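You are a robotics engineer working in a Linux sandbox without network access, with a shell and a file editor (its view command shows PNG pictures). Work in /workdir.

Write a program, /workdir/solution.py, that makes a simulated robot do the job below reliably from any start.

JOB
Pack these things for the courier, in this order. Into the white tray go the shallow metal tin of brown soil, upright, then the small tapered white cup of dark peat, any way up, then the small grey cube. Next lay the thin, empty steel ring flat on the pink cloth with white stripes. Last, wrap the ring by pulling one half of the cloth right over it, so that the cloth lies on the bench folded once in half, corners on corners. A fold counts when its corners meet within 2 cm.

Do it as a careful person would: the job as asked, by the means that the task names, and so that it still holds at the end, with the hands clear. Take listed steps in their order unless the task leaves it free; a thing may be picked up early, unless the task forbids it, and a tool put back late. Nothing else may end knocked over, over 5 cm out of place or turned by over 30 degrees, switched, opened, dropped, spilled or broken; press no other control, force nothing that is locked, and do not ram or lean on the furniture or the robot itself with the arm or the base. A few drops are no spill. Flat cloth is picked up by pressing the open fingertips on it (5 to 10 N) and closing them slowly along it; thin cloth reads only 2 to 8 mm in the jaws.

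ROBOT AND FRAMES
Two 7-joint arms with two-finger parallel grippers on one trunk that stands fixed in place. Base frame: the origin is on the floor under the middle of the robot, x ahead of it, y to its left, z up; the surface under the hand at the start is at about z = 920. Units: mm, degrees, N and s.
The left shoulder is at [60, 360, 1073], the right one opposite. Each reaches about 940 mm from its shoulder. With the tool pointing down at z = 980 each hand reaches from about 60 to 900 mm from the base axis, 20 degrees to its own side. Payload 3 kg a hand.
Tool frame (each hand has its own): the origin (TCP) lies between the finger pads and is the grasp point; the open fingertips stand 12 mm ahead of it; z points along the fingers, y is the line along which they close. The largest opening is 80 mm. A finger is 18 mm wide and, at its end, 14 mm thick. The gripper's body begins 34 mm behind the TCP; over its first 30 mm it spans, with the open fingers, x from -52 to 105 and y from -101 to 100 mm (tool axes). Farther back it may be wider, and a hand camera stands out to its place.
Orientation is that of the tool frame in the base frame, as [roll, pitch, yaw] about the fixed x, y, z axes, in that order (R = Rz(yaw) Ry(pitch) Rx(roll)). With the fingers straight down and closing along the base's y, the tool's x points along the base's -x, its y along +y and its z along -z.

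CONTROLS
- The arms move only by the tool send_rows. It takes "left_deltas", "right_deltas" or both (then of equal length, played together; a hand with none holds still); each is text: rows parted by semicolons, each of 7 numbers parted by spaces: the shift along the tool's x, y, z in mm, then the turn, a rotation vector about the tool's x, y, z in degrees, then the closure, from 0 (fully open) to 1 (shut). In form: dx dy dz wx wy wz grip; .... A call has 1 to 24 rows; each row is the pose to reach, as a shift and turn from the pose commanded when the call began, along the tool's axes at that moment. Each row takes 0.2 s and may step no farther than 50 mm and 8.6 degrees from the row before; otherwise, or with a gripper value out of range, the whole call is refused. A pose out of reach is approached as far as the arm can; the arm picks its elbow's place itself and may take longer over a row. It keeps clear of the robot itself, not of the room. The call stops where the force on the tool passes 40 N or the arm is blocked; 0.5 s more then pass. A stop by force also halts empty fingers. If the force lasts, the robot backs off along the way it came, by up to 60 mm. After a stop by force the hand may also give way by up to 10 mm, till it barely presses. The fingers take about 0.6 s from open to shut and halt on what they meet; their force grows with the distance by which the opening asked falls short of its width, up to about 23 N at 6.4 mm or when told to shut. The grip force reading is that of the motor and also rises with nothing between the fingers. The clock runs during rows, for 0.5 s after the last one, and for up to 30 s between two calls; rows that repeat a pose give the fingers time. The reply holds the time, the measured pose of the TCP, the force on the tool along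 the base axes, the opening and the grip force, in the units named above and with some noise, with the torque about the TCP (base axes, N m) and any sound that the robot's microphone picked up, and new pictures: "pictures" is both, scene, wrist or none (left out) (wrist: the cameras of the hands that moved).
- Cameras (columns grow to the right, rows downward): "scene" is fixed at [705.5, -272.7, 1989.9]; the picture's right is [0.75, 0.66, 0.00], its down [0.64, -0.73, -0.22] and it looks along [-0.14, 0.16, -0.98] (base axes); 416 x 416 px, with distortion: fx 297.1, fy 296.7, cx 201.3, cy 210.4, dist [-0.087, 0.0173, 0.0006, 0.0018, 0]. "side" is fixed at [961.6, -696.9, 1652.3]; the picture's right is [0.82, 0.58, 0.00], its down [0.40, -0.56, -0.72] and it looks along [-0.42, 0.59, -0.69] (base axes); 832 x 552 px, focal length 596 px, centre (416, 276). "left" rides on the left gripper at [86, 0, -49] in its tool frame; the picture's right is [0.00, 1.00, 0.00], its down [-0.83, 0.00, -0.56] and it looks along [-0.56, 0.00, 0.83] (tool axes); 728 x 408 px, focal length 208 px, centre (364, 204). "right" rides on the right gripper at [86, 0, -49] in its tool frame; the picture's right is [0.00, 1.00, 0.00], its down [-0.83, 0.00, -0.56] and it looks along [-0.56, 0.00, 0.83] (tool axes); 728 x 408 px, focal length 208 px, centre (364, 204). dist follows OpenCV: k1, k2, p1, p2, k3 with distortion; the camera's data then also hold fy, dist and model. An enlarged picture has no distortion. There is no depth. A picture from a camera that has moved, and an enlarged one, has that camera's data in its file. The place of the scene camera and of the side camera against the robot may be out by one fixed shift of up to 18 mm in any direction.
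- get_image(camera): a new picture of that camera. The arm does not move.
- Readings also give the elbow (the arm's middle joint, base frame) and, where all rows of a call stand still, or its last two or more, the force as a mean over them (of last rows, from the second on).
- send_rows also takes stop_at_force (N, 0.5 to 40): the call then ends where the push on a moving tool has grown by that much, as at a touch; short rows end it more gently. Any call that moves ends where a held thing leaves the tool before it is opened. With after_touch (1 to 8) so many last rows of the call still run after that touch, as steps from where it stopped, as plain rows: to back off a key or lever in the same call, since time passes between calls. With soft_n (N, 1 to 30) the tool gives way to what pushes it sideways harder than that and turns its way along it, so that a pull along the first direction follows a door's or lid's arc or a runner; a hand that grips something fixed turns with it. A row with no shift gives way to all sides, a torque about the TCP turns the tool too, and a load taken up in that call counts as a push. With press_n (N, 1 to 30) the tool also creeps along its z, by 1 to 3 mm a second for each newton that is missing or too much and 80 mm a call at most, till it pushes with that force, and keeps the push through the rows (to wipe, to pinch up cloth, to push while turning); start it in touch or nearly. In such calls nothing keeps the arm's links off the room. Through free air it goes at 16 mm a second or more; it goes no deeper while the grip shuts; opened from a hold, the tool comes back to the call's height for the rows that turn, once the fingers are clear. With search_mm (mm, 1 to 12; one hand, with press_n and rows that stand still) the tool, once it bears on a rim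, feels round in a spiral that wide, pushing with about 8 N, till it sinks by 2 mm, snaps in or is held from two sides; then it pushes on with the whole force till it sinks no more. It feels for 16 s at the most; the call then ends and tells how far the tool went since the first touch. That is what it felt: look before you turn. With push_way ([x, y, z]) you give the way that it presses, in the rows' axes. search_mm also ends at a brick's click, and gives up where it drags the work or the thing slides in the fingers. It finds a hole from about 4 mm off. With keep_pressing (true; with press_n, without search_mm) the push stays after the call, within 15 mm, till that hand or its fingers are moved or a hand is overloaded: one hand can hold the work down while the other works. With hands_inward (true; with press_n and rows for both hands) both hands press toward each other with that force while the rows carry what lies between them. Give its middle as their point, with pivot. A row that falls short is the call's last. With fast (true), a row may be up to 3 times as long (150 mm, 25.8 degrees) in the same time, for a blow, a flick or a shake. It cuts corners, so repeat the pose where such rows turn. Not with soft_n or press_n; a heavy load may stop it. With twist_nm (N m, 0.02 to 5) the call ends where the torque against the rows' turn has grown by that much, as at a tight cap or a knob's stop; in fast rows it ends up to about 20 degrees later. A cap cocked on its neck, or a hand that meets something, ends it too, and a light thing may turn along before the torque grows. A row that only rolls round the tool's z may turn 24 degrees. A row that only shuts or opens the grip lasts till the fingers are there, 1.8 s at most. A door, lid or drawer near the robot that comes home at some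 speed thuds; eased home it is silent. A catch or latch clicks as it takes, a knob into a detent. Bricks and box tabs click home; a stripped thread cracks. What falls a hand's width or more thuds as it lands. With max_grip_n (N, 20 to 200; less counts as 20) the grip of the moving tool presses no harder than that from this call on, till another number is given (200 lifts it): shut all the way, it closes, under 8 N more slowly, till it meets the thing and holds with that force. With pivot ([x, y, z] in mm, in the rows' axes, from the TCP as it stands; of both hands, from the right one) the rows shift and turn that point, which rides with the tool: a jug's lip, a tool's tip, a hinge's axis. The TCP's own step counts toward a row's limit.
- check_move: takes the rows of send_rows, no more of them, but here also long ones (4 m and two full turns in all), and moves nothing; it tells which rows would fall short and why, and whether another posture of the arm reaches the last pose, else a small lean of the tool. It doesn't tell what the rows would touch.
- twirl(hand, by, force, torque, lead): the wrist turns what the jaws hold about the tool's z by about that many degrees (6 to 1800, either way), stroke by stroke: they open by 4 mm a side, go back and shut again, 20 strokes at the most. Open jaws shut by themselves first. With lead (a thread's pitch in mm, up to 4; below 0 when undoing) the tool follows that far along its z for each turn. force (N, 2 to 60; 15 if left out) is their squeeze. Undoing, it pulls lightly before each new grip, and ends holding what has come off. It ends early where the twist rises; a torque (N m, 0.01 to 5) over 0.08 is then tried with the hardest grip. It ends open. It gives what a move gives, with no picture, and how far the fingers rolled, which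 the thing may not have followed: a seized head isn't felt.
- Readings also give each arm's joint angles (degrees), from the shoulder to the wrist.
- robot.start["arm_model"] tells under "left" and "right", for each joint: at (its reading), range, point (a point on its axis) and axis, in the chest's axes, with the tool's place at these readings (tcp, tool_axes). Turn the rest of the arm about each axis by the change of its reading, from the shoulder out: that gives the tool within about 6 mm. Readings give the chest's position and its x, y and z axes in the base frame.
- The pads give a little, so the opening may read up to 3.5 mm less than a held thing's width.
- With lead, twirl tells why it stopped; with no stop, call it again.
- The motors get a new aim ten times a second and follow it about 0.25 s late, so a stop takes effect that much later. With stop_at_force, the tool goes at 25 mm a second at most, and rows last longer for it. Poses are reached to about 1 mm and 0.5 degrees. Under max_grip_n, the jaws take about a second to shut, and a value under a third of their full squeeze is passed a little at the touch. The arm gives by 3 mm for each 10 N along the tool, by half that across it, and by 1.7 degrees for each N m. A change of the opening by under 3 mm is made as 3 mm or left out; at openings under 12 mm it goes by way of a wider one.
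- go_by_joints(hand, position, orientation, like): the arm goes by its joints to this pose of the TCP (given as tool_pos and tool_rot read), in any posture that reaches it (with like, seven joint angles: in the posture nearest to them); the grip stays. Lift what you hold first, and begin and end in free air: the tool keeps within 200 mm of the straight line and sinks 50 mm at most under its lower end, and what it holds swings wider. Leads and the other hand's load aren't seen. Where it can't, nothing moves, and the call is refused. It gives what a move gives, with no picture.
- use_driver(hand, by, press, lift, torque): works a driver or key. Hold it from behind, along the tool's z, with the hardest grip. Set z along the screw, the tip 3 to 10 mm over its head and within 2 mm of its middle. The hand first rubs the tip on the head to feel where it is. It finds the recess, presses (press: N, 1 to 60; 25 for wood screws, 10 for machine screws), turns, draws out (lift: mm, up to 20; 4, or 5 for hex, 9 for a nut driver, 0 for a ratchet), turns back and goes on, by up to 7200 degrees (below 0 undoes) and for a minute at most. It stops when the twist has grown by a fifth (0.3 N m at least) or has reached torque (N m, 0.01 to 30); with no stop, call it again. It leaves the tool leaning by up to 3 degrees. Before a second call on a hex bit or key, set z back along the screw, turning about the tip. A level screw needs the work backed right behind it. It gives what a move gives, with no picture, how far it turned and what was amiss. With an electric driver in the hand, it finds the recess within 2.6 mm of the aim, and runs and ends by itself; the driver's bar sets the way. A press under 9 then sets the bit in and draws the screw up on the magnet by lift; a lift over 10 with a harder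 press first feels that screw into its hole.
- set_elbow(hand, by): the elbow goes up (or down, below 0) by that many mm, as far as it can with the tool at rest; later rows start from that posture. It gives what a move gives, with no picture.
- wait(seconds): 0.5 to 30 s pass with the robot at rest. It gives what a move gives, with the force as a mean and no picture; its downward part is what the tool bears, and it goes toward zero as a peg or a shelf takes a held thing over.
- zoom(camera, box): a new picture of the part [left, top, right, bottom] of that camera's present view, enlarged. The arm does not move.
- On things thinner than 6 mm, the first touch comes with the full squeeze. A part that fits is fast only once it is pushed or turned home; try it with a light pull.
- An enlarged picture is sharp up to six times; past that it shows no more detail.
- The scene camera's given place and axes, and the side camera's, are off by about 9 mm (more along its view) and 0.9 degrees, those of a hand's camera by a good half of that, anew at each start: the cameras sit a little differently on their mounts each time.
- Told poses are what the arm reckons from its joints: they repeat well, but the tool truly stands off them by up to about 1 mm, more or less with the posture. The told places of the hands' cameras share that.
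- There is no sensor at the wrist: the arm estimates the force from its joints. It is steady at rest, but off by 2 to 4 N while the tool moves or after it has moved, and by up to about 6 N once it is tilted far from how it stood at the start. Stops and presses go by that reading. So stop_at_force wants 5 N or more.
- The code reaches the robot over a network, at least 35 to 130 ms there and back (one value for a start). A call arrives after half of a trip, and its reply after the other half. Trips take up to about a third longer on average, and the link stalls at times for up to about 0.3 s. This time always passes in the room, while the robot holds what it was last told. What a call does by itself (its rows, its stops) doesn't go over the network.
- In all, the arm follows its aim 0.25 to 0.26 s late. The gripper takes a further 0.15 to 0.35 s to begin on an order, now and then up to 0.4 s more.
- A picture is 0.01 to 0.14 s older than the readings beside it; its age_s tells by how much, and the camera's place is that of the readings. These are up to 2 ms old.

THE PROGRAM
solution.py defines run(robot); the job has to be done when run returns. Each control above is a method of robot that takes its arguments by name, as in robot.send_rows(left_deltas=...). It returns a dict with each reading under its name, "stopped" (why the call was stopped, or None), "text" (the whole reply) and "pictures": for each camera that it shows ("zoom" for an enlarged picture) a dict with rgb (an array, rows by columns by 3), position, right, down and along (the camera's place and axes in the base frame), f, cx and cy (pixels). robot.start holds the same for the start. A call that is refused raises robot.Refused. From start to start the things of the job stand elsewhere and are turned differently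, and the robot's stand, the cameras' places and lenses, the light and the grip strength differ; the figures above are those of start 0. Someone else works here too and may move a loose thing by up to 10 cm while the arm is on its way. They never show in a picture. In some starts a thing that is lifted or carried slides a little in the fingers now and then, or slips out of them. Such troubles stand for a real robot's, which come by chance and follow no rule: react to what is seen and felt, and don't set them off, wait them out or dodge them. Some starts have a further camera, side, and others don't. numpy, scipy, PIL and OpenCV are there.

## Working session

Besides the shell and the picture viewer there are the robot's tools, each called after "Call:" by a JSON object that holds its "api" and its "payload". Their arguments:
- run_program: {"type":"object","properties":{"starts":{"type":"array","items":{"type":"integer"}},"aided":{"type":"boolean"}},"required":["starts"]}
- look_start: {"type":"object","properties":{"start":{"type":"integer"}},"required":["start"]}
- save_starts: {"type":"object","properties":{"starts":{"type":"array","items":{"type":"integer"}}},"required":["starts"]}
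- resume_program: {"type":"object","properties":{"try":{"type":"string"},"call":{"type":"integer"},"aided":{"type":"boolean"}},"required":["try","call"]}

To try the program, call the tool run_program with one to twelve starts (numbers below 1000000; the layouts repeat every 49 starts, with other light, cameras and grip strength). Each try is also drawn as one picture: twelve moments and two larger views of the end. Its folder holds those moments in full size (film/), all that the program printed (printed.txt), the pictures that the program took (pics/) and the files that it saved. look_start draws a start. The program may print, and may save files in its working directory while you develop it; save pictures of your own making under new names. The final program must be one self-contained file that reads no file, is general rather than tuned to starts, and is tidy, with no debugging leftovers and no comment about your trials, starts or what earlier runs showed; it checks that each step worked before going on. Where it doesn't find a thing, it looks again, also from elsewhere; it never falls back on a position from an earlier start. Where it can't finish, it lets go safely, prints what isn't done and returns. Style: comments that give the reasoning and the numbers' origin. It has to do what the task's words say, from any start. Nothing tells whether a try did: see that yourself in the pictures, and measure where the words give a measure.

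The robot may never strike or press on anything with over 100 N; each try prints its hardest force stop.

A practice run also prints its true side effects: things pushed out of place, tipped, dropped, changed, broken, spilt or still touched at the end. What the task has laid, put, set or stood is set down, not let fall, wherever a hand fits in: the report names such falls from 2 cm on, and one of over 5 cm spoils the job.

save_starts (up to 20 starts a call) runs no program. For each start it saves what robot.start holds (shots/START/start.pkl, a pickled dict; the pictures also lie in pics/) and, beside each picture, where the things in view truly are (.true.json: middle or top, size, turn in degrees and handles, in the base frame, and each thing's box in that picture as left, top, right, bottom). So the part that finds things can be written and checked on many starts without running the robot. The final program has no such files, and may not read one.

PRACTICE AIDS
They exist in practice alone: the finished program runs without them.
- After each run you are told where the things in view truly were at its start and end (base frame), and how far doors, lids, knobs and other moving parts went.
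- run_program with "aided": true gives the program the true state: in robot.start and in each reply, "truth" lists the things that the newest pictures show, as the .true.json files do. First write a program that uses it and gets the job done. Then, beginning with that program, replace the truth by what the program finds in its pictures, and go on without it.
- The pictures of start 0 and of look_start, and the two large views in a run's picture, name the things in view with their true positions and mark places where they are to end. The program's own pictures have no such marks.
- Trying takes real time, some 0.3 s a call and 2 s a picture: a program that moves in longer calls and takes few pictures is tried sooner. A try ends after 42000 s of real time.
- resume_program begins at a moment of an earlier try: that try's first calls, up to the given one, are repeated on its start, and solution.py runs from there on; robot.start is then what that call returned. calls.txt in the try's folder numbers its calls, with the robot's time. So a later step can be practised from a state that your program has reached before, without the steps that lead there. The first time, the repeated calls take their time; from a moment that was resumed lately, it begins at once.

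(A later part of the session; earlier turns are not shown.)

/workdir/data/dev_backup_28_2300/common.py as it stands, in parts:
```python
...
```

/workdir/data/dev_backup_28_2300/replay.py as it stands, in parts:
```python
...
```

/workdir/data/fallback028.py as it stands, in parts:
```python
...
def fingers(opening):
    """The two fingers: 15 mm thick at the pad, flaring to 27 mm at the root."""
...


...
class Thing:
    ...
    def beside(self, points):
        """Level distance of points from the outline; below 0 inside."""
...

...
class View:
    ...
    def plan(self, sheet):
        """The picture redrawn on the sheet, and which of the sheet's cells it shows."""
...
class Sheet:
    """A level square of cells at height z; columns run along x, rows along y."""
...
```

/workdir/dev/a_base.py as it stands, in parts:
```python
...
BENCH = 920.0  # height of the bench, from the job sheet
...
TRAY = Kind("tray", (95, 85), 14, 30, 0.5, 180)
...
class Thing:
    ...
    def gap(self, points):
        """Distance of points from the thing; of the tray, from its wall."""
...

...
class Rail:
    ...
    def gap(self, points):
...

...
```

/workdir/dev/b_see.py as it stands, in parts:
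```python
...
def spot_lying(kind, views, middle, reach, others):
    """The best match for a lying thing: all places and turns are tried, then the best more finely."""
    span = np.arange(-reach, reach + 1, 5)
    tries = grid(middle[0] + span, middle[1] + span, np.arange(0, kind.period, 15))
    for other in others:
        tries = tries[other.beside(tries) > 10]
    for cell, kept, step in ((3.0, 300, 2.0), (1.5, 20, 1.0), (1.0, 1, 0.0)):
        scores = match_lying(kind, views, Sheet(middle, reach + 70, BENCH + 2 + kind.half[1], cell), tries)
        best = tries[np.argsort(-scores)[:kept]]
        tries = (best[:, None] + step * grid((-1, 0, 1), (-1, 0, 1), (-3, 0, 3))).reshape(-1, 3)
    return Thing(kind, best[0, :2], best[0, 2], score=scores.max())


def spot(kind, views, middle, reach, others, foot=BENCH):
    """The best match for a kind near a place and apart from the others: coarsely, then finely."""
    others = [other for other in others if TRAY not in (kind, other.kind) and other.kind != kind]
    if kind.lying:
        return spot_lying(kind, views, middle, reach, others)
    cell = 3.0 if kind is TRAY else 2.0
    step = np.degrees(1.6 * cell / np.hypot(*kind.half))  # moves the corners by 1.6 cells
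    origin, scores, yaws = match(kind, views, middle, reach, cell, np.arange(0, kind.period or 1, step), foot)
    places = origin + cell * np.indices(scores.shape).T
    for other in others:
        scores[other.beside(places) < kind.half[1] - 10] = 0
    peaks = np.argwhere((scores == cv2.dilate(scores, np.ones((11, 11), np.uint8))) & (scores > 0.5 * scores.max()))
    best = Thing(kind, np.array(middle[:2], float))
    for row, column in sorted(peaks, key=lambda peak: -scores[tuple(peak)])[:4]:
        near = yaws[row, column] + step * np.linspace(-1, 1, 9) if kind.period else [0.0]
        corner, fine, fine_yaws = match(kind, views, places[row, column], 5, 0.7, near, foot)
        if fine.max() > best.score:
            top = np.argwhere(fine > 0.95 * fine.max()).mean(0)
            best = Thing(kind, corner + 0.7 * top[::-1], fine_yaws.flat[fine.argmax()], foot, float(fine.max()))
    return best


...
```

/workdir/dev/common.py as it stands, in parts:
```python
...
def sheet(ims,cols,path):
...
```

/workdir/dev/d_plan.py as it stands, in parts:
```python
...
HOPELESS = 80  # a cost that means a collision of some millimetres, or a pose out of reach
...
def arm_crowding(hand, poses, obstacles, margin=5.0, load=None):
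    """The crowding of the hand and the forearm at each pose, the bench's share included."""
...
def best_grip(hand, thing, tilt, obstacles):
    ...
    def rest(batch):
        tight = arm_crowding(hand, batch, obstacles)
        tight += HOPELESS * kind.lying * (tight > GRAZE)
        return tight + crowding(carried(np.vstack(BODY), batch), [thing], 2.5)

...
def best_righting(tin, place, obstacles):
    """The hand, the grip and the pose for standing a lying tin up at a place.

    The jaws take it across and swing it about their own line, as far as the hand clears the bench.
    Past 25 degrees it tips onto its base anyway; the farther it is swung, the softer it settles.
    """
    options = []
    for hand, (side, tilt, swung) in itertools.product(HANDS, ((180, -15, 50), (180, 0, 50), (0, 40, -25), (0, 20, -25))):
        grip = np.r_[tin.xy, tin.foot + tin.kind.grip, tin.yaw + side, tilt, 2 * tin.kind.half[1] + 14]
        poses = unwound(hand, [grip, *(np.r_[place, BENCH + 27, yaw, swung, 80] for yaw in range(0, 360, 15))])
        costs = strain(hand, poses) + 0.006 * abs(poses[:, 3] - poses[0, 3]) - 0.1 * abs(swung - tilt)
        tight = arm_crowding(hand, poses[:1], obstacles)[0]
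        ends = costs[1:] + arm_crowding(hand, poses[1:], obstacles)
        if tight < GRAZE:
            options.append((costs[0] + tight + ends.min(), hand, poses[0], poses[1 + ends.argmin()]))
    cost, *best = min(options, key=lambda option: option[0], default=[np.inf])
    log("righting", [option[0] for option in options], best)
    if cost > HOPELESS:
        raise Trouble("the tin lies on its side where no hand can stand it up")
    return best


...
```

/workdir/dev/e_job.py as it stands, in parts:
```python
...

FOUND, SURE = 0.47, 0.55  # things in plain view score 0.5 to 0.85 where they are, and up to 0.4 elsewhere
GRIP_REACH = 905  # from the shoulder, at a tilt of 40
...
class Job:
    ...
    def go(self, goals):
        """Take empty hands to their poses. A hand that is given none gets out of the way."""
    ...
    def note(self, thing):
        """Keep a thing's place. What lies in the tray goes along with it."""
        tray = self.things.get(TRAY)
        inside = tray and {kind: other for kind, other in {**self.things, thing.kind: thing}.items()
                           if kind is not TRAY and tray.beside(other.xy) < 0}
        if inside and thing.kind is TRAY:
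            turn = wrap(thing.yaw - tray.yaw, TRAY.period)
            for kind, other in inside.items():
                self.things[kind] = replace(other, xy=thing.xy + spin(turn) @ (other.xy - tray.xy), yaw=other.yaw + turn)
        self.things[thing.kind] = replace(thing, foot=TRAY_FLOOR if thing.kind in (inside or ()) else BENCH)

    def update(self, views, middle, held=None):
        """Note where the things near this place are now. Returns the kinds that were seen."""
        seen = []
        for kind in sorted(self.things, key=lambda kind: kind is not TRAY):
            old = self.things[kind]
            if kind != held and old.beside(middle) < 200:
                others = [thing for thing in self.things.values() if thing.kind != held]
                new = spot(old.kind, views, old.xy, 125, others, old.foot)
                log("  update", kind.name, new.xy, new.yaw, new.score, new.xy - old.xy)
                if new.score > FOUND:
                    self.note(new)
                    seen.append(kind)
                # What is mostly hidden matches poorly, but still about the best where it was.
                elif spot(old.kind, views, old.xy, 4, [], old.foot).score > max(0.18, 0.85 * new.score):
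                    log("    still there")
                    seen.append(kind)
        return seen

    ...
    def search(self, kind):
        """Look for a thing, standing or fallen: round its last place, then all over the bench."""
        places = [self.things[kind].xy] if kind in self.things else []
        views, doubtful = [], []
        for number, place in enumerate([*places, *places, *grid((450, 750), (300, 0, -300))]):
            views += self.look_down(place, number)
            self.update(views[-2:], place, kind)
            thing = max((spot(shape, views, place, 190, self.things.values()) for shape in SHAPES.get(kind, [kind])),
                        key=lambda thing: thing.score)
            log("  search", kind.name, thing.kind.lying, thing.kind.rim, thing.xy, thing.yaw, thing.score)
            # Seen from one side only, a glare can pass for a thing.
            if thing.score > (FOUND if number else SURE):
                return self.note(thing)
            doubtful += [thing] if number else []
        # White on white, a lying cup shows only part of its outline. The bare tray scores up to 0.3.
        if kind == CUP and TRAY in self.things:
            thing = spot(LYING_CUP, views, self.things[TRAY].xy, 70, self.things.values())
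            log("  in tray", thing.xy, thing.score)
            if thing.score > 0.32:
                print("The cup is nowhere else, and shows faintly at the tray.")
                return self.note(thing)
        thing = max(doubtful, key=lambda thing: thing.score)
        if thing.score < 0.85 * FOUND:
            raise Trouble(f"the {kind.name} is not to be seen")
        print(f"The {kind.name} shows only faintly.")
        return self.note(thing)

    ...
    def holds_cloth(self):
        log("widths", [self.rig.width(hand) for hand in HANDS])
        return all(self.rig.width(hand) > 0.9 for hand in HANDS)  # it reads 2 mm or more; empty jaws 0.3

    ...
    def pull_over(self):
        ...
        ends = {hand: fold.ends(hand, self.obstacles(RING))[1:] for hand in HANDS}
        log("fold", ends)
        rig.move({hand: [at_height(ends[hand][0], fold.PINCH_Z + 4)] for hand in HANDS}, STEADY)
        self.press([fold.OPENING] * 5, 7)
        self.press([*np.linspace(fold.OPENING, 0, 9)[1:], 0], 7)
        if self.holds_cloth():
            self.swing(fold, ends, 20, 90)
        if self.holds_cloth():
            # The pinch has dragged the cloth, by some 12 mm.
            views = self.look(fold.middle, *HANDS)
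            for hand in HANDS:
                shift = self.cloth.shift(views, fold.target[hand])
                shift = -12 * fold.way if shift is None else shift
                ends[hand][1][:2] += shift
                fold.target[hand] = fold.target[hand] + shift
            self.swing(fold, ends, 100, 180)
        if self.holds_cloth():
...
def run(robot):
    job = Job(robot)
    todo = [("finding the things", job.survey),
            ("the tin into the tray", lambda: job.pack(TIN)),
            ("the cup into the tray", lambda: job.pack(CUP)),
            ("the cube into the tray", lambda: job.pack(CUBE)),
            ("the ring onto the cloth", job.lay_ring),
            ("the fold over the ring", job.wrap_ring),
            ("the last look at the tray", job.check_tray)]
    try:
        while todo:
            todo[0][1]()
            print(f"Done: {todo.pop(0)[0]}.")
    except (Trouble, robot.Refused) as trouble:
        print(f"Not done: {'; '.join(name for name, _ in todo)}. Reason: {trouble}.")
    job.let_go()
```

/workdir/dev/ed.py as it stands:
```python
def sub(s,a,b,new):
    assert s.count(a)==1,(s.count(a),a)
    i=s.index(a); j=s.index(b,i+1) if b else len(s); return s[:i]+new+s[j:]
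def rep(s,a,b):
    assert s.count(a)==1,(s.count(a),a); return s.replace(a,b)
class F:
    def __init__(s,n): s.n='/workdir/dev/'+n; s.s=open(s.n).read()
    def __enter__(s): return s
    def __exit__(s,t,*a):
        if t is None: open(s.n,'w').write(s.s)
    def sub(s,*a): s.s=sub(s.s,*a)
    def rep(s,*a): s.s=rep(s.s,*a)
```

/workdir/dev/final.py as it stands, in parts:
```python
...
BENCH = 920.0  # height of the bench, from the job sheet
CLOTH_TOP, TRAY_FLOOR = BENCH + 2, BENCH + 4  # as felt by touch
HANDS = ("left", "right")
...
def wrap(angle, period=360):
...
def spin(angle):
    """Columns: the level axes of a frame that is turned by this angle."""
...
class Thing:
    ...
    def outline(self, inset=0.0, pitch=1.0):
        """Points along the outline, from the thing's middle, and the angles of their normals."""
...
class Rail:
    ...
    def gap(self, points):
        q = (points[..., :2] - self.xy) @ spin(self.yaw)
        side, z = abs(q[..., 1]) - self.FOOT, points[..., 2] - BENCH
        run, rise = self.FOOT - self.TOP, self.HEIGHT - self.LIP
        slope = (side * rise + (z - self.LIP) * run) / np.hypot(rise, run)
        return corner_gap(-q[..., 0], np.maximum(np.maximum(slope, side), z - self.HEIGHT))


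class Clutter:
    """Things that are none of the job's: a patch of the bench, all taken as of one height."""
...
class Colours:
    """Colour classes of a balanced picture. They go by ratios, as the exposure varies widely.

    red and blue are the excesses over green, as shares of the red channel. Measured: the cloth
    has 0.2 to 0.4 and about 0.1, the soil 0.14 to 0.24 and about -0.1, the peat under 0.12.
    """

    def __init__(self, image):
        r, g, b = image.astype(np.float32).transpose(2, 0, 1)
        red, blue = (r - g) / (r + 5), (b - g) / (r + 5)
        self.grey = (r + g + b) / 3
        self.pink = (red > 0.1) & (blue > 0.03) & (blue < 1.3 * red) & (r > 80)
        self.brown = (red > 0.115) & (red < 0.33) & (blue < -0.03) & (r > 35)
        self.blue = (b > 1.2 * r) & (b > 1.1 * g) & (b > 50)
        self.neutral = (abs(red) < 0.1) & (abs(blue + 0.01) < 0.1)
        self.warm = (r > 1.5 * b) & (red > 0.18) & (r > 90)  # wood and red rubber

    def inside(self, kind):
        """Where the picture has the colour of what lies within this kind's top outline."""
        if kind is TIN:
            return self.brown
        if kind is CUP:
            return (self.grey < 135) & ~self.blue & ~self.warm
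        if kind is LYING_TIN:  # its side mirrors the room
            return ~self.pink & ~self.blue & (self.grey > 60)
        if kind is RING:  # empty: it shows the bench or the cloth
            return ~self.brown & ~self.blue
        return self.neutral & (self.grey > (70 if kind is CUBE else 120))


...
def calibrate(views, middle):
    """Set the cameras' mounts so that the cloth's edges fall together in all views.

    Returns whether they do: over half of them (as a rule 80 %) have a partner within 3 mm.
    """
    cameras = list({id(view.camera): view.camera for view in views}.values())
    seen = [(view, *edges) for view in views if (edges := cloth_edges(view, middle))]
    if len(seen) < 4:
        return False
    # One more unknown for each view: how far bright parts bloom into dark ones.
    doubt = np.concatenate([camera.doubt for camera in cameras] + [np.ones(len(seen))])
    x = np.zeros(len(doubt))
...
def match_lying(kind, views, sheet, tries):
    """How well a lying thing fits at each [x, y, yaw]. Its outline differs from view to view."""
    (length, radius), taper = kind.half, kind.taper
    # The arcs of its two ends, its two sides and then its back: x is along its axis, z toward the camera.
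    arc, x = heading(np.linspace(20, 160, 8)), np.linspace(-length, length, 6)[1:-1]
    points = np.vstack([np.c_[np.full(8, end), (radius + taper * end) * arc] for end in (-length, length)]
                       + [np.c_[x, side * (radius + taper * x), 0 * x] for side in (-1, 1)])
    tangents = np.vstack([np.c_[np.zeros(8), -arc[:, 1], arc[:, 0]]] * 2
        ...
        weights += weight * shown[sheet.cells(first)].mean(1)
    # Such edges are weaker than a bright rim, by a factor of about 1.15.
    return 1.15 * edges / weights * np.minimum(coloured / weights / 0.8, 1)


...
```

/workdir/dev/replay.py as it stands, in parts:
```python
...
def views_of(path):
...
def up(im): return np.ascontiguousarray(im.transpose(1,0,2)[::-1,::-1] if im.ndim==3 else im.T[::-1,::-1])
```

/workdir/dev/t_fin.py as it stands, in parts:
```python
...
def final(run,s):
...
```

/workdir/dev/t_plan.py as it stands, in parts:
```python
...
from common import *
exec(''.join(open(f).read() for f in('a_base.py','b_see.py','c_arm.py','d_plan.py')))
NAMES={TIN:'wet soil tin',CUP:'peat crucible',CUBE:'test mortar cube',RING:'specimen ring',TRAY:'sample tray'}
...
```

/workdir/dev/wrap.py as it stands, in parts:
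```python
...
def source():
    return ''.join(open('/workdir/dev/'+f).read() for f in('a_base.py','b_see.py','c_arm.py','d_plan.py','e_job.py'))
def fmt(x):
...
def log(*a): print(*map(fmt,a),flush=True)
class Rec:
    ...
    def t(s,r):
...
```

Call:
{"api": "resume_program", "payload": {"try": "029_start2", "call": 46, "aided": true}}

```text
start 2: the program ran to its end; ended at 165 s after 48 calls; force stops 1, the hardest at 57 N; side effects: none; picture: runs/031_start2/film.png
truly, at the start (base frame, mm): wet soil tin middle [383.0, 345.0, 934.0], turned -64.0 degrees; sample tray middle [600.0, 225.0, 935.0], turned 91.0 degrees; peat crucible middle [445.0, 141.0, 940.0], turned -140.0 degrees; test mortar cube middle [394.0, 232.0, 945.0], turned 12.0 degrees; specimen ring middle [849.0, -76.0, 930.0], turned -35.0 degrees; dish cloth middle [561.0, -71.0, 921.0], its own corners [[405.0, 87.0, 921.0], [403.0, -215.0, 921.0], [707.0, -224.0, 921.0], [709.0, 79.0, 921.0]], 100% lying open; island right side top [650.0, 0.0, 920.0], turned -90.0 degrees; rubber bung middle [777.0, 290.0, 934.0], turned -90.0 degrees; rubber stamp middle [980.0, -70.0, 959.0], turned 0.0 degrees
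truly, at the end (base frame, mm): wet soil tin middle [557.0, 312.0, 938.0], turned -105.0 degrees; sample tray middle [614.0, 266.0, 935.0], turned 101.0 degrees; peat crucible middle [618.0, 228.0, 942.0], turned -75.0 degrees; test mortar cube middle [394.0, 232.0, 945.0], turned 12.0 degrees; specimen ring middle [849.0, -76.0, 930.0], turned -35.0 degrees; dish cloth middle [561.0, -71.0, 921.0], its own corners [[405.0, 87.0, 921.0], [403.0, -215.0, 921.0], [707.0, -224.0, 921.0], [709.0, 79.0, 921.0]], 100% lying open; island right side top [650.0, 0.0, 920.0], turned -90.0 degrees; rubber bung middle [777.0, 290.0, 934.0], turned -90.0 degrees; red clay sample bag middle [920.0, 230.0, 929.0]
ok Done: finding the things.
 Done: the tin into the tray.
 Trying again: injected drop.
 Trying again: the hand met something on its way down to the cup.
 Trying again: a move was cut short (stopped in row 8 (left hand): the force on the tool passed its limit at 57 N (the readings are from after the stop); the commanded pose is now the measured one).
 Done: the cup into the tray.
 Done: the cube into the tray.
 Done: the ring onto the cloth.
 Done: the fold over the ring.
 Done: the last look at the tray.
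```

```bash
cd /workdir/dev; grep -n "LIVE" -A75 ../runs/031_start2/log.txt | grep -v "check every\|still there" | cut -c1-180 | head -64; cp ../runs/031_start2/calls.pkl ../data/runs/031_2.pkl; python - <<'E'
from replay import *
C,V=views_of('/workdir/data/runs/031_2.pkl')
ims=[]
for n in [n for n in V if n>44 and C[n][0]=='get_image'][:4]:
    im,m=V[n].plan(Sheet([585,140],120,BENCH+25,0.8)); ims.append(up(np.where(m[...,None],im,im//3)))
sheet(ims,4,'/workdir/view/a.png')
E
```

```text
83:=== LIVE
85-    #48 t88.3 rows 8 l [ 584.   105.2 1005.6] F[3. 1. 1.] w60.9 g0 
87-  update tray [600.  224.8] 91.15 0.51 [0.8 0.3]
88-  update tin [565.5 222.5] 0.00 0.81 [-0.4  1.7]
89-  update cube [282.4 105.8] 1.30 0.22 [-113.2 -127.3]
90-  update cup [582.5 104.7] 342.00 0.66 [-2.  0.]
91-    #52 t95.5 rows 15 l [582.4 104.5 946.7] F[2. 3. 2.] w60.9 g0 stopped in row 15 (left hand): the force on the tool changed by as muc
92-Trying again: the hand met something on its way down to the cup.
93-    #53 t96.8 rows 1 l [582.5 104.6 946.8] F[1. 2. 3.] w69.1 g0 
94-    #54 t98.5 rows 6 l [ 583.   105.6 1018.9] F[ 1. -1. -0.] w69.1 g0 
96-    #56 t100.8 rows 8 l [ 583.2  103.3 1150.2] F[ 2. -1.  1.] w80.1 g0 
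97-  update tray [601.2 224.8] 90.61 0.63 [1.2 0. ]
98-  update tin [565.2 220. ] 0.00 0.60 [-1.5 -2.8]
99-  update cube [395.3 232.8] 11.67 0.43 [-0.2 -0.2]
101-  search cup True 0 [584.5 103.7] 342.00 0.67
102-approach cup left [584.5 103.7 938.   -3.   10.   60.8] [637.4 204.5 942.   12.   10.   48.6]
104-    #60 t108.0 rows 6 l [ 583.8  104.8 1009. ] F[1. 0. 2.] w60.9 g0 
106-  update tray [601.4 224.9] 90.61 0.47 [0.2 0.2]
107-  update tin [565.8 221.9] 0.00 0.79 [0.4 1.7]
108-  update cube [282.  145.5] 0.00 0.19 [-113.6  -87.6]
109-  update cup [583.5 104.7] 342.00 0.61 [-1.  1.]
110-    #64 t115.0 rows 16 l [583.9 105.3 938.7] F[2. 3. 2.] w61.2 g1 
111-    #65 t120.6 rows 1 l [584.1 105.  938.6] F[1. 5. 2.] w44.7 g43 
112-      TRUTH wet soil tin [564. 212. 939.] yaw -109.0 tilt 0
113-      TRUTH sample tray [600. 216. 936.] yaw 91.0 tilt 0
114-width 44.70
115-    #66 t122.4 rows 6 l [583.3 104.8 981.1] F[ 4.  2. -6.] w44.0 g44 
116-      TRUTH wet soil tin [566. 211. 960.] yaw -111.0 tilt 14
117-      TRUTH sample tray [602. 213. 956.] yaw 89.0 tilt 14
118-      TRUTH peat crucible [584. 105. 981.] yaw -110.0 tilt 79
119-put [637.6 204.7 942.   12.   10.   48.6]
121-    #68 t125.0 rows 8 l [622.5 163.  991.4] F[1. 0. 0.] w53.5 g4 stopped in row 8 (left hand): the force on the tool passed its limit a stops so far: 1, the hardest at 57 N
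122-      TRUTH wet soil tin [560. 315. 945.] yaw -101.0 tilt 12
123-      TRUTH sample tray [615. 268. 956.] yaw 102.0 tilt 12
124-      TRUTH peat crucible [625. 159. 981.] yaw -105.0 tilt 73
125-Trying again: a move was cut short (stopped in row 8 (left hand): the force on the tool passed its limit at 57 N (the readings are from after the stop); the commanded pose is n
126-    #69 t126.2 rows 1 l [622.8 164.3 991.3] F[2. 1. 2.] w0.0 g31  stops so far: 1, the hardest at 57 N
127-      TRUTH wet soil tin [557. 312. 938.] yaw -105.0 tilt 0
128-      TRUTH sample tray [614. 266. 935.] yaw 101.0 tilt 0
129-      TRUTH peat crucible [709. 151. 938.] yaw -76.0 tilt 79
130-    #70 t127.3 rows 3 l [ 622.7  164.4 1018.8] F[1. 2. 0.] w0.0 g32  stops so far: 1, the hardest at 57 N
131-    #71 t128.7 rows 1 l [ 622.8  164.4 1018.8] F[1. 2. 0.] w60.5 g0  stops so far: 1, the hardest at 57 N
132-    #72 t129.5 rows 1 l [ 622.8  164.4 1018.8] F[2. 2. 0.] w60.5 g0  stops so far: 1, the hardest at 57 N
134-    #74 t131.7 rows 8 l [ 623.2  164.7 1150.4] F[1. 0. 0.] w80.1 g0  stops so far: 1, the hardest at 57 N
135-  update tray [615.3 266.6] 100.32 0.65 [14.  41.7]
136-  update tin [557.4 313. ] 0.00 0.70 [-23.3  55.5]
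137-  search cup True 0 [708.8 151.3] 195.00 0.65
138-approach cup left [708.8 151.3 938.  -75.    0.   66.6] [618.1 229.3 942.  -75.    0.   48.6]
140-    #78 t137.5 rows 10 l [ 708.5  151.5 1008.5] F[1. 2. 2.] w66.4 g0  stops so far: 1, the hardest at 57 N
142-  update tray [615.3 266.6] 100.32 0.29 [0. 0.]
144-  update tin [557.4 313. ] 0.00 0.00 [0. 0.]
145-  update cup [708.8 152.3] 195.00 0.81 [0. 1.]
146-    #82 t144.9 rows 16 l [708.9 151.9 938.9] F[1. 1. 3.] w66.4 g0  stops so far: 1, the hardest at 57 N
147-    #83 t146.6 rows 1 l [708.8 151.9 939.7] F[-0.  2.  5.] w42.0 g43  stops so far: 1, the hardest at 57 N
148-width 42.00
149-    #84 t148.4 rows 6 l [709.1 152.7 981.2] F[ 4.  2. -1.] w42.0 g43  stops so far: 1, the hardest at 57 N
150-      TRUTH peat crucible [709. 152. 981.] yaw -75.0 tilt 82
151-put [618.1 229.3 942.  -75.    0.   48.6]
153-    #86 t151.0 rows 8 l [617.3 229.3 982.9] F[2. 0. 0.] w41.8 g43  stops so far: 1, the hardest at 57 N
154-      TRUTH peat crucible [618. 229. 982.] yaw -75.0 tilt 82
155-  update tray [615.2 265. ] 99.78 0.40 [-0.1 -1.5]
157-  update tin [557.1 313.4] 0.00 0.42 [-0.4  0.4]
```

View /workdir/view/a.png

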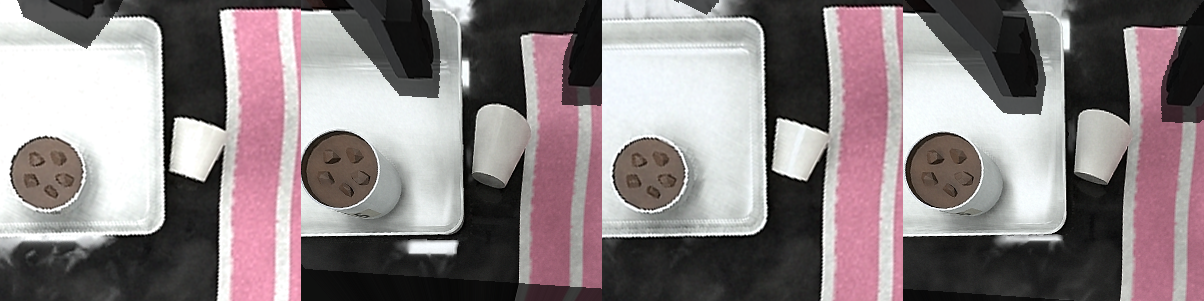

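```bash
cd /workdir/dev; cat > /tmp/p.py <<'E'
from ed import *
with F('d_plan.py') as f:
    f.rep('''        tight = arm_crowding(hand, batch, obstacles)
        tight += HOPELESS''','''        # The room that the fingers sweep counts too, or they might close over the tray's thin wall.
        swept = np.vstack(fingers(2 * kind.half[1]) + fingers(2 * kind.half[1] + 14))
        tight = arm_crowding(hand, batch, obstacles, load=swept)
        tight += HOPELESS''')
E
PYTHONPATH=. python /tmp/p.py; python wrap.py; cat t_plan.py | head -50
```

```text
frozen
import sys,time
from common import *
exec(''.join(open(f).read() for f in('a_base.py','b_see.py','c_arm.py','d_plan.py')))
NAMES={TIN:'wet soil tin',CUP:'peat crucible',CUBE:'test mortar cube',RING:'specimen ring',TRAY:'sample tray'}
np.set_printoptions(precision=0,suppress=True,linewidth=200)
def world(s):
    T=load(s)[1]; b=T['island right side']; E=spin(b['yaw']+90)
    rail=Rail(np.array(b['top'][:2])+E@[-233,504],b['yaw']+90)
    return {k:Thing(k,np.array(T[n]['centre'][:2]),T[n].get('yaw',0)) for k,n in NAMES.items()},[rail,Column('left'),Column('right')],np.array(T['dish cloth']['own_corners'])[:,:2]
def gap(pose,obs,load=None):
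    P=hand_points(pose[...,5].max()); P=P if load is None else np.vstack([P,load])
    return min(o.gap(carried(P,pose)).min() for o in obs)
if __name__=='__main__':
  for s in [int(a) for a in sys.argv[1:]] or starts():
    th,fixed,K=world(s); plan=seats(th[TRAY],K.mean(0),[]); line='%2d'%s
    K=K[np.argsort(bearing(K-K.mean(0)))]
    for k in (TIN,CUP,CUBE,RING):
        obs=fixed+[t for q,t in th.items() if q is not k]
        if k is RING:
            F=[(sum(f.ends(h,obs)[0] for h in HANDS)+0.1*f.way[0],f) for f in folds(K)]
            c,f=min(F,key=lambda x:x[0]); places=np.r_[f.ring_place(),921][None]
            line+=' FOLD %s way %.0f %s'%(np.array([x[0] for x in F]),bearing(f.way),np.array([p[4] for h in HANDS for p in f.ends(h,obs)[1:]]))
        else:
            plan.pop(k); places=tray_places(th[TRAY],k)
        h,g,d=best_transfer(th[k],places,obs,list(plan.values()),())
        L=load_points(th[k],g)
        line+=' |%s t%.0f o%.0f s%.0f g%.0f/%.0f'%(h[0],g[4],norm(g[:2]-th[k].xy),norm(wrist(h,g)-SHOULDER[h]),min(99,gap(g,obs)),min(99,gap(d,obs,L)))
        th[k]=holding(th[k],g,d)
    print(line)
```

Call:
{"api": "resume_program", "payload": {"try": "029_start2", "call": 46, "aided": true}}

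```text
start 2: the program ran to its end; ended at 114 s after 18 calls; force stops 0; side effects: none; picture: runs/032_start2/film.png
truly, at the start (base frame, mm): wet soil tin middle [383.0, 345.0, 934.0], turned -64.0 degrees; sample tray middle [600.0, 225.0, 935.0], turned 91.0 degrees; peat crucible middle [445.0, 141.0, 940.0], turned -140.0 degrees; test mortar cube middle [394.0, 232.0, 945.0], turned 12.0 degrees; specimen ring middle [849.0, -76.0, 930.0], turned -35.0 degrees; dish cloth middle [561.0, -71.0, 921.0], its own corners [[405.0, 87.0, 921.0], [403.0, -215.0, 921.0], [707.0, -224.0, 921.0], [709.0, 79.0, 921.0]], 100% lying open; island right side top [650.0, 0.0, 920.0], turned -90.0 degrees; rubber bung middle [777.0, 290.0, 934.0], turned -90.0 degrees; rubber stamp middle [980.0, -70.0, 959.0], turned 0.0 degrees
truly, at the end (base frame, mm): wet soil tin middle [564.0, 220.0, 938.0], turned -109.0 degrees; sample tray middle [600.0, 225.0, 935.0], turned 91.0 degrees; peat crucible middle [634.0, 206.0, 942.0], turned -1.0 degrees; test mortar cube middle [394.0, 232.0, 945.0], turned 12.0 degrees; specimen ring middle [849.0, -76.0, 930.0], turned -35.0 degrees; dish cloth middle [561.0, -71.0, 921.0], its own corners [[405.0, 87.0, 921.0], [403.0, -215.0, 921.0], [707.0, -224.0, 921.0], [709.0, 79.0, 921.0]], 100% lying open; island right side top [650.0, 0.0, 920.0], turned -90.0 degrees; rubber bung middle [777.0, 290.0, 934.0], turned -90.0 degrees; red clay sample bag middle [920.0, 230.0, 929.0]
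truly, parts that move: core cabinet left drawer slides from 0 (shut) to 360 (open) mm: 0 at the start, 0 to 0 on the way, 0 at the end
ok Done: finding the things.
 Done: the tin into the tray.
 Trying again: injected drop.
 Not done: the cup into the tray; the cube into the tray; the ring onto the cloth; the fold over the ring; the last look at the tray. Reason: no hand has the room and the reach for the cup.
```

```bash
cd /workdir/dev; grep -n "LIVE" -B3 -A45 ../runs/032_start2/log.txt | grep -v "check every\|still there" | cut -c1-180 | head -50
```

```text
80-  update cube [395.5 233.1] 12.96 0.59 [1.  0.3]
81-  search cup True 0 [584.5 104.7] 342.00 0.64
82-approach cup left [584.2  99.7 938.  -93.    0.   75.5] [637.1 200.6 942.   12.    0.   48.6]
83:=== LIVE
85-    #48 t84.6 rows 12 l [ 584.   100.7 1005.1] F[2. 2. 1.] w75.0 g0 
87-  update tray [599.4 224.2] 91.15 0.49 [ 0.1 -0.3]
88-  update tin [565.2 213.2] 0.00 0.10 [-0.1 -7.1]
89-  update cube [277.7 106.4] 76.49 0.12 [-117.8 -126.7]
90-  update cup [584.5 105.7] 342.00 0.56 [0. 1.]
91-    #52 t91.6 rows 15 l [583.8  99.8 938.1] F[2. 3. 2.] w75.0 g0 
92-    #53 t93.3 rows 1 l [584.6  98.8 942.4] F[-1.  2.  9.] w42.2 g43 
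93-width 42.20
94-    #54 t95.0 rows 6 l [584.  101.9 979. ] F[-0.  2. -1.] w41.8 g41 
95-      TRUTH peat crucible [585. 109. 976.] yaw -101.0 tilt 86
96-put [640.7 205.3 942.   12.    0.   48.6]
98-    #56 t100.2 rows 20 l [640.4 205.4 983. ] F[4. 2. 0.] w41.1 g38 
99-      TRUTH peat crucible [634. 205. 980.] yaw 6.0 tilt 87
100-  update tray [620.7 226.7] 90.61 0.26 [21.3  2.6]
102-  update tin [564.4 221.3] 0.00 0.70 [-0.8  1. ]
103-    #59 t105.5 rows 10 l [641.1 205.1 948.1] F[2. 2. 3.] w40.9 g38 stopped in row 10 (left hand): the force on the tool changed by as muc
104-      TRUTH peat crucible [634. 204. 945.] yaw 6.0 tilt 87
105-short 7.10
106-    #60 t106.8 rows 1 l [641.1 205.1 948.1] F[2. 2. 3.] w49.1 g0 
107-      TRUTH peat crucible [634. 206. 942.] yaw -1.0 tilt 79
108-    #61 t108.5 rows 6 l [ 641.4  205.8 1019.7] F[3. 2. 0.] w49.1 g0 
109-  update tray [602.4 226.2] 90.61 0.43 [3.1 2. ]
111-  update tin [564.4 221.3] 0.00 0.78 [0. 0.]
112-  update cup [529.8 257.2] 135.00 0.49 [-106.   53.]
113-Not done: the cup into the tray; the cube into the tray; the ring onto the cloth; the fold over the ring; the last look at the tray. Reason: no hand has the room and the reach 
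114-    #64 t114.2 rows 3 l [ 641.7  205.9 1089.5] F[0. 2. 1.] w49.1 g0 
115-wall 231.64 cpu 29.05
```

```bash
cd /workdir/dev; cat > /tmp/p.py <<'E'
from ed import *
with F('b_see.py') as f:
    f.rep('''    for other in others:
        tries = tries[other.beside(tries) > 10]
''','''    for other in others:
        tries = tries[other.gap(np.c_[tries[:, :2], np.full(len(tries), BENCH)]) > 8]
''')
    f.rep('''    others = [other for other in others if TRAY not in (kind, other.kind) and other.kind != kind]
    if kind.lying:
        return spot_lying(kind, views, middle, reach, others)
''','''    others = [other for other in others if other.kind != kind]
    if kind.lying:
        return spot_lying(kind, views, middle, reach, others)
    others = [other for other in others if TRAY not in (kind, other.kind)]
''')
with F('e_job.py') as f:
    f.rep('''                if new.score > FOUND:
                    self.note(new)
                    seen.append(kind)
                # What is mostly hidden matches poorly, but still about the best where it was.
                elif spot(old.kind, views, old.xy, 4, [], old.foot).score > max(0.18, 0.85 * new.score):
''','''                # A lying thing's outline is plainer, and other edges mimic it better.
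                needed, share = (SURE, 0.5) if old.kind.lying else (FOUND, 0.85)
                if new.score > needed:
                    self.note(new)
                    seen.append(kind)
                # What is mostly hidden matches poorly, but still about the best where it was.
                elif spot(old.kind, views, old.xy, 4, [], old.foot).score > max(0.18, share * new.score):
''')
E
PYTHONPATH=. python /tmp/p.py; python wrap.py; cp ../runs/032_start2/calls.pkl ../data/runs/032_2.pkl; cat t_re.py; (OMP_NUM_THREADS=1 timeout 500 python t_ly5.py 2>&1 | grep -v "upturned" | cut -c1-160 | paste - - | cut -c1-200)
```

```text
frozen
"""Offline: run the present code on the recorded replies of a run till it diverges. python t_re.py 020 21 [pattern]"""
import sys,wrap,re,numpy as np,io,contextlib,traceback
np.set_printoptions(precision=1,suppress=True,linewidth=200)
class No:
    class Refused(Exception): pass
    def __getattr__(s,n): raise EOFError
def rerun(run,s):
    G={'log':wrap.log,'__name__':'__main__','VARIANT':0}; exec(compile(wrap.source(),'sol','exec'),G); f=io.StringIO()
    with contextlib.redirect_stdout(f):
        try: G['run'](wrap.Rec(No(),(f'/workdir/data/runs/{run}_{s}.pkl',10**6)))
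        except (AssertionError,EOFError) as e: print('END',repr(e))
        except Exception: traceback.print_exc(file=f)
    open(f'/tmp/re_{run}_{s}.txt','w').write(f.getvalue()); return f.getvalue()
if __name__=='__main__':
    from multiprocessing import Pool
    for s,t in zip(sys.argv[2:],Pool(4).starmap(rerun,[(sys.argv[1],s) for s in sys.argv[2:]])):
        print(s,'done',t.count('Done:'),[l[:100] for l in t.split('\n') if l.startswith(('END','Not done','Trying')) or 'Error' in l],[l[7:12] for l in t.split('\n') if l.startswith('  over')])
18 tin yaw -90.0 tilt 90 (2s) 	    lying | n2 0.67 [ 0 -1  0] false 0.36 | n4 0.71 [ 0 -1  0] false 0.27 | n8 0.61 [-2  0  0] false 0.35
59 tin yaw -135.0 tilt 90 (2s) 	    lying | n2 0.43 [  1   0 135] false 0.36 | n4 0.47 [  1   0 135] false 0.32 | n8 0.51 [  0   1 135] false 0.38
63 tin yaw -87.0 tilt 0 (2s) 	    lying | n2 0.60 [  0   0 174] false 0.33 | n4 0.72 [  0   0 174] false 0.30 | n8 0.75 [ 0 -1 -6] false 0.36
66 tin yaw -170.0 tilt 90 (2s) 	    lying | n2 0.67 [ 2 -2 99] false 0.37 | n4 0.67 [  2  -1 102] false 0.26 | n8 0.68 [ 2 -1 99] false 0.29
67 tin yaw 72.0 tilt 90 (2s) 	    lying | n2 0.60 [ -1  -1 162] false 0.28 | n4 0.57 [  0  -1 162] false 0.25 | n8 0.61 [ -1  -1 162] false 0.30
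69 tin yaw -93.0 tilt 90 (2s) 	    lying | n2 0.51 [  3   0 174] false 0.39 | n4 0.48 [ 4 -1 -6] false 0.38 | n8 0.55 [ 1  0 -3] false 0.41
78 tin yaw 103.0 tilt 0 (2s) 	    lying | n2 0.60 [  0   0 174] false 0.42 | n4 0.71 [  0   0 174] false 0.28 | n8 0.70 [  0   0 174] false 0.30
74 tin yaw 127.0 tilt 0 (2s) 	    lying | n2 0.35 [182  87  66] false 0.35 | n4 0.30 [-72  -7  51] false 0.30 | n8 0.30 [190  45  33] false 0.30
57 tin yaw 46.0 tilt 33 (2s) 	    lying | n2 0.40 [-51  73  -3] false 0.40 | n4 0.33 [ 14 112  90] false 0.33 | n8 0.36 [165 -65  99] false 0.36
2 cup yaw -151.0 tilt 180 (0s) 	    lying | n2 0.35 [-39 288 300] false 0.35 | n4 0.41 [-39 288 300] false 0.41 | n8 0.33 [ 4 -1 78] false 0.30 | 
5 cup yaw 58.0 tilt 79 (0s) 	    lying | n2 0.67 [ -2   0 150] false 0.43 | 
80 cup yaw -175.0 tilt 79 (0s) 	    lying | n2 0.45 [-2  0 87] false 0.38 | n4 0.49 [-2  0 87] false 0.48 | n8 0.57 [-2  0 87] false 0.39 | 
82 cup yaw -171.0 tilt 79 (0s) 	    lying | n2 0.53 [ -1  -2 102] false 0.46 | 
52 cup yaw 140.0 tilt 79 (0s) 	    lying | n2 0.62 [ 1  0 42] false 0.35 | n4 0.64 [ 1  0 39] false 0.32 | 
103 cup yaw -165.0 tilt 79 (0s) 	    lying | n2 0.54 [ -1  -1 135] false 0.45 | n4 0.61 [  0  -1 135] false 0.40 | 
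211 cup yaw -36.0 tilt 79 (0s) 	    lying | n2 0.64 [ -1   0 201] false 0.45 | n4 0.71 [ -1   0 204] false 0.40 | 
269 cup yaw -158.0 tilt 79 (0s) 	    lying | n2 0.38 [-84  12 198] false 0.38 | n4 0.41 [-83  16   6] false 0.41 | 
```

```bash
cd /workdir/dev; cat > /tmp/p.py <<'E'
from ed import *
with F('a_base.py') as f:
    f.rep("BENCH + 2, BENCH + 4  # as felt by touch","BENCH + 2, BENCH + 4  # over it by the cloth's and the tray's thickness")
    f.rep('''z - self.HEIGHT))

class Clutter''','''z - self.HEIGHT))


class Clutter''')
with F('b_see.py') as f:
    f.rep('''as shares of the red channel. Measured: the cloth
    has 0.2''','''as shares of the red channel. The cloth's pink
    has 0.2''')
    f.rep("over half of them (as a rule 80 %) have","over half of them then have")
    f.rep("    # Such edges are weaker than a bright rim, by a factor of about 1.15.\n","    # A plain edge has one flank where a bright rim has two; 1.15 puts their scores on one scale.\n")
with F('d_plan.py') as f:
    f.rep('''    for hand, (side, tilt, swung) in itertools.product(HANDS, ((180, -15, 50), (180, 0, 50), (0, 40, -25), (0, 20, -25))):
''','''    swings = ((180, -15, 50), (180, 0, 50), (0, 40, -25), (0, 20, -25))  # the camera's side, and two tilts
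    for hand, (side, tilt, swung) in itertools.product(HANDS, swings):
''')
with F('e_job.py') as f:
    f.rep("FOUND, SURE = 0.47, 0.55  # things in plain view score 0.5 to 0.85 where they are, and up to 0.4 elsewhere",
          "# A score is the share of an outline that shows as an edge. Stray edges line up with under half of it.\nFOUND, SURE = 0.47, 0.55")
    f.rep("a lying cup shows only part of its outline. The bare tray scores up to 0.3.","a lying cup shows only its shaded side: a third of its outline.")
    f.rep("# it reads 2 mm or more; empty jaws 0.3","# thin cloth reads 2 mm or more")
    f.rep("# The pinch has dragged the cloth, by some 12 mm.","# The pinch drags the cloth along, by nearly half of the jaws' opening.")
    f.rep('''                self.things[kind] = replace(other, xy=thing.xy + spin(turn) @ (other.xy - tray.xy), yaw=other.yaw + turn)
''','''                xy = thing.xy + spin(turn) @ (other.xy - tray.xy)
                self.things[kind] = replace(other, xy=xy, yaw=other.yaw + turn)
''')
    f.rep('''    except (Trouble, robot.Refused) as trouble:
''','''    except Exception as trouble:  # whatever went wrong, the hands still have to let go
        log(__import__("traceback").format_exc())
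''')
E
PYTHONPATH=. python /tmp/p.py; python wrap.py; python build.py; awk 'length>120{print FILENAME": "FNR": "length}' final.py; python - <<'E'
import ast,re
src=open('/workdir/dev/final.py').read(); t=ast.parse(src)
names=[n.name for n in ast.walk(t) if isinstance(n,(ast.FunctionDef,ast.ClassDef))]+[x.id for n in t.body if isinstance(n,ast.Assign) for x in ast.walk(n.targets[0]) if isinstance(x,ast.Name)]
print('unused',[n for n in set(names) if len(re.findall(r'\b'+n+r'\b',src))<2]); print('log' , re.findall(r'.*\blog\(.*',src))
E
cd ..; cat > solution.py <<'E'
import sys; sys.path.insert(0,'/workdir/dev'); import wrap
def run(robot): wrap.go(robot)
E
cd dev; OMP_NUM_THREADS=1 timeout 500 python t_plan.py 0 1 4 7 11 16 21 27 28 31 32 34 | cut -c1-220
```

```text
frozen
1799 lines, longest 120
unused ['__eq__', '__hash__']
log ['    gx, gy = slopes(blur(np.log(grey + 25), 0.7))']
 0 |l t-30 o6 s540 g11/12 |l t0 o0 s410 g99/15 |l t-15 o5 s522 g19/12 FOLD [123.   1. 205.   1.] way -136 [0. 0. 0. 0.] |r t0 o0 s521 g99/99
 1 |l t0 o0 s283 g18/14 |l t0 o0 s346 g32/15 |l t20 o0 s313 g26/11 FOLD [0. 1.] way -1 [0. 0. 0. 0.] |l t20 o0 s683 g97/88
 4 |l t-30 o6 s558 g11/12 |r t20 o0 s661 g24/15 |l t20 o0 s602 g35/9 FOLD [307.   1. 615.   1.] way -136 [0. 0. 0. 0.] |r t0 o0 s489 g99/99
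 7 |l t0 o0 s298 g35/14 |l t0 o0 s326 g84/15 |l t10 o0 s309 g13/11 FOLD [0. 1.] way -1 [0. 0. 0. 0.] |r t0 o0 s684 g99/99
11 |l t-30 o0 s566 g12/12 |l t20 o0 s585 g53/17 |l t30 o0 s481 g18/9 FOLD [123.   1. 205.   0.] way -136 [0. 0. 0. 0.] |r t10 o0 s683 g48/99
16 |l t0 o0 s579 g17/13 |l t0 o0 s491 g50/15 |l t-20 o15 s524 g9/8 FOLD [ 0. 83.  4.  2.] way 134 [0. 0. 0. 0.] |r t0 o0 s548 g37/99
21 |r t30 o0 s544 g8/12 |l t0 o0 s363 g36/15 |l t0 o15 s224 g8/12 FOLD [4. 1.] way 179 [0. 0. 0. 0.] |r t20 o0 s679 g99/83
27 |l t0 o0 s386 g33/14 |r t0 o0 s384 g64/15 |l t-10 o15 s199 g8/12 FOLD [4. 1.] way 179 [0. 0. 0. 0.] |r t0 o0 s673 g26/84
28 |l t0 o0 s364 g39/14 |l t0 o0 s349 g99/16 |l t-10 o15 s225 g12/12 FOLD [1. 1.] way -1 [0. 0. 0. 0.] |r t10 o0 s684 g99/69
31 |l t0 o0 s350 g40/13 |l t0 o0 s425 g99/15 |l t20 o0 s274 g23/11 FOLD [ 0. -0.] way 179 [0. 0. 0. 0.] |r t10 o0 s680 g99/99
32 |r t20 o0 s657 g8/14 |l t0 o0 s316 g27/16 |l t0 o0 s297 g42/11 FOLD [ 0. -0.] way 179 [0. 0. 0. 0.] |r t20 o0 s679 g99/99
34 |l t10 o0 s242 g37/14 |l t0 o0 s294 g55/15 |l t-20 o15 s177 g7/12 FOLD [0. 1.] way -1 [0. 0. 0. 0.] |l t0 o0 s669 g36/78
```

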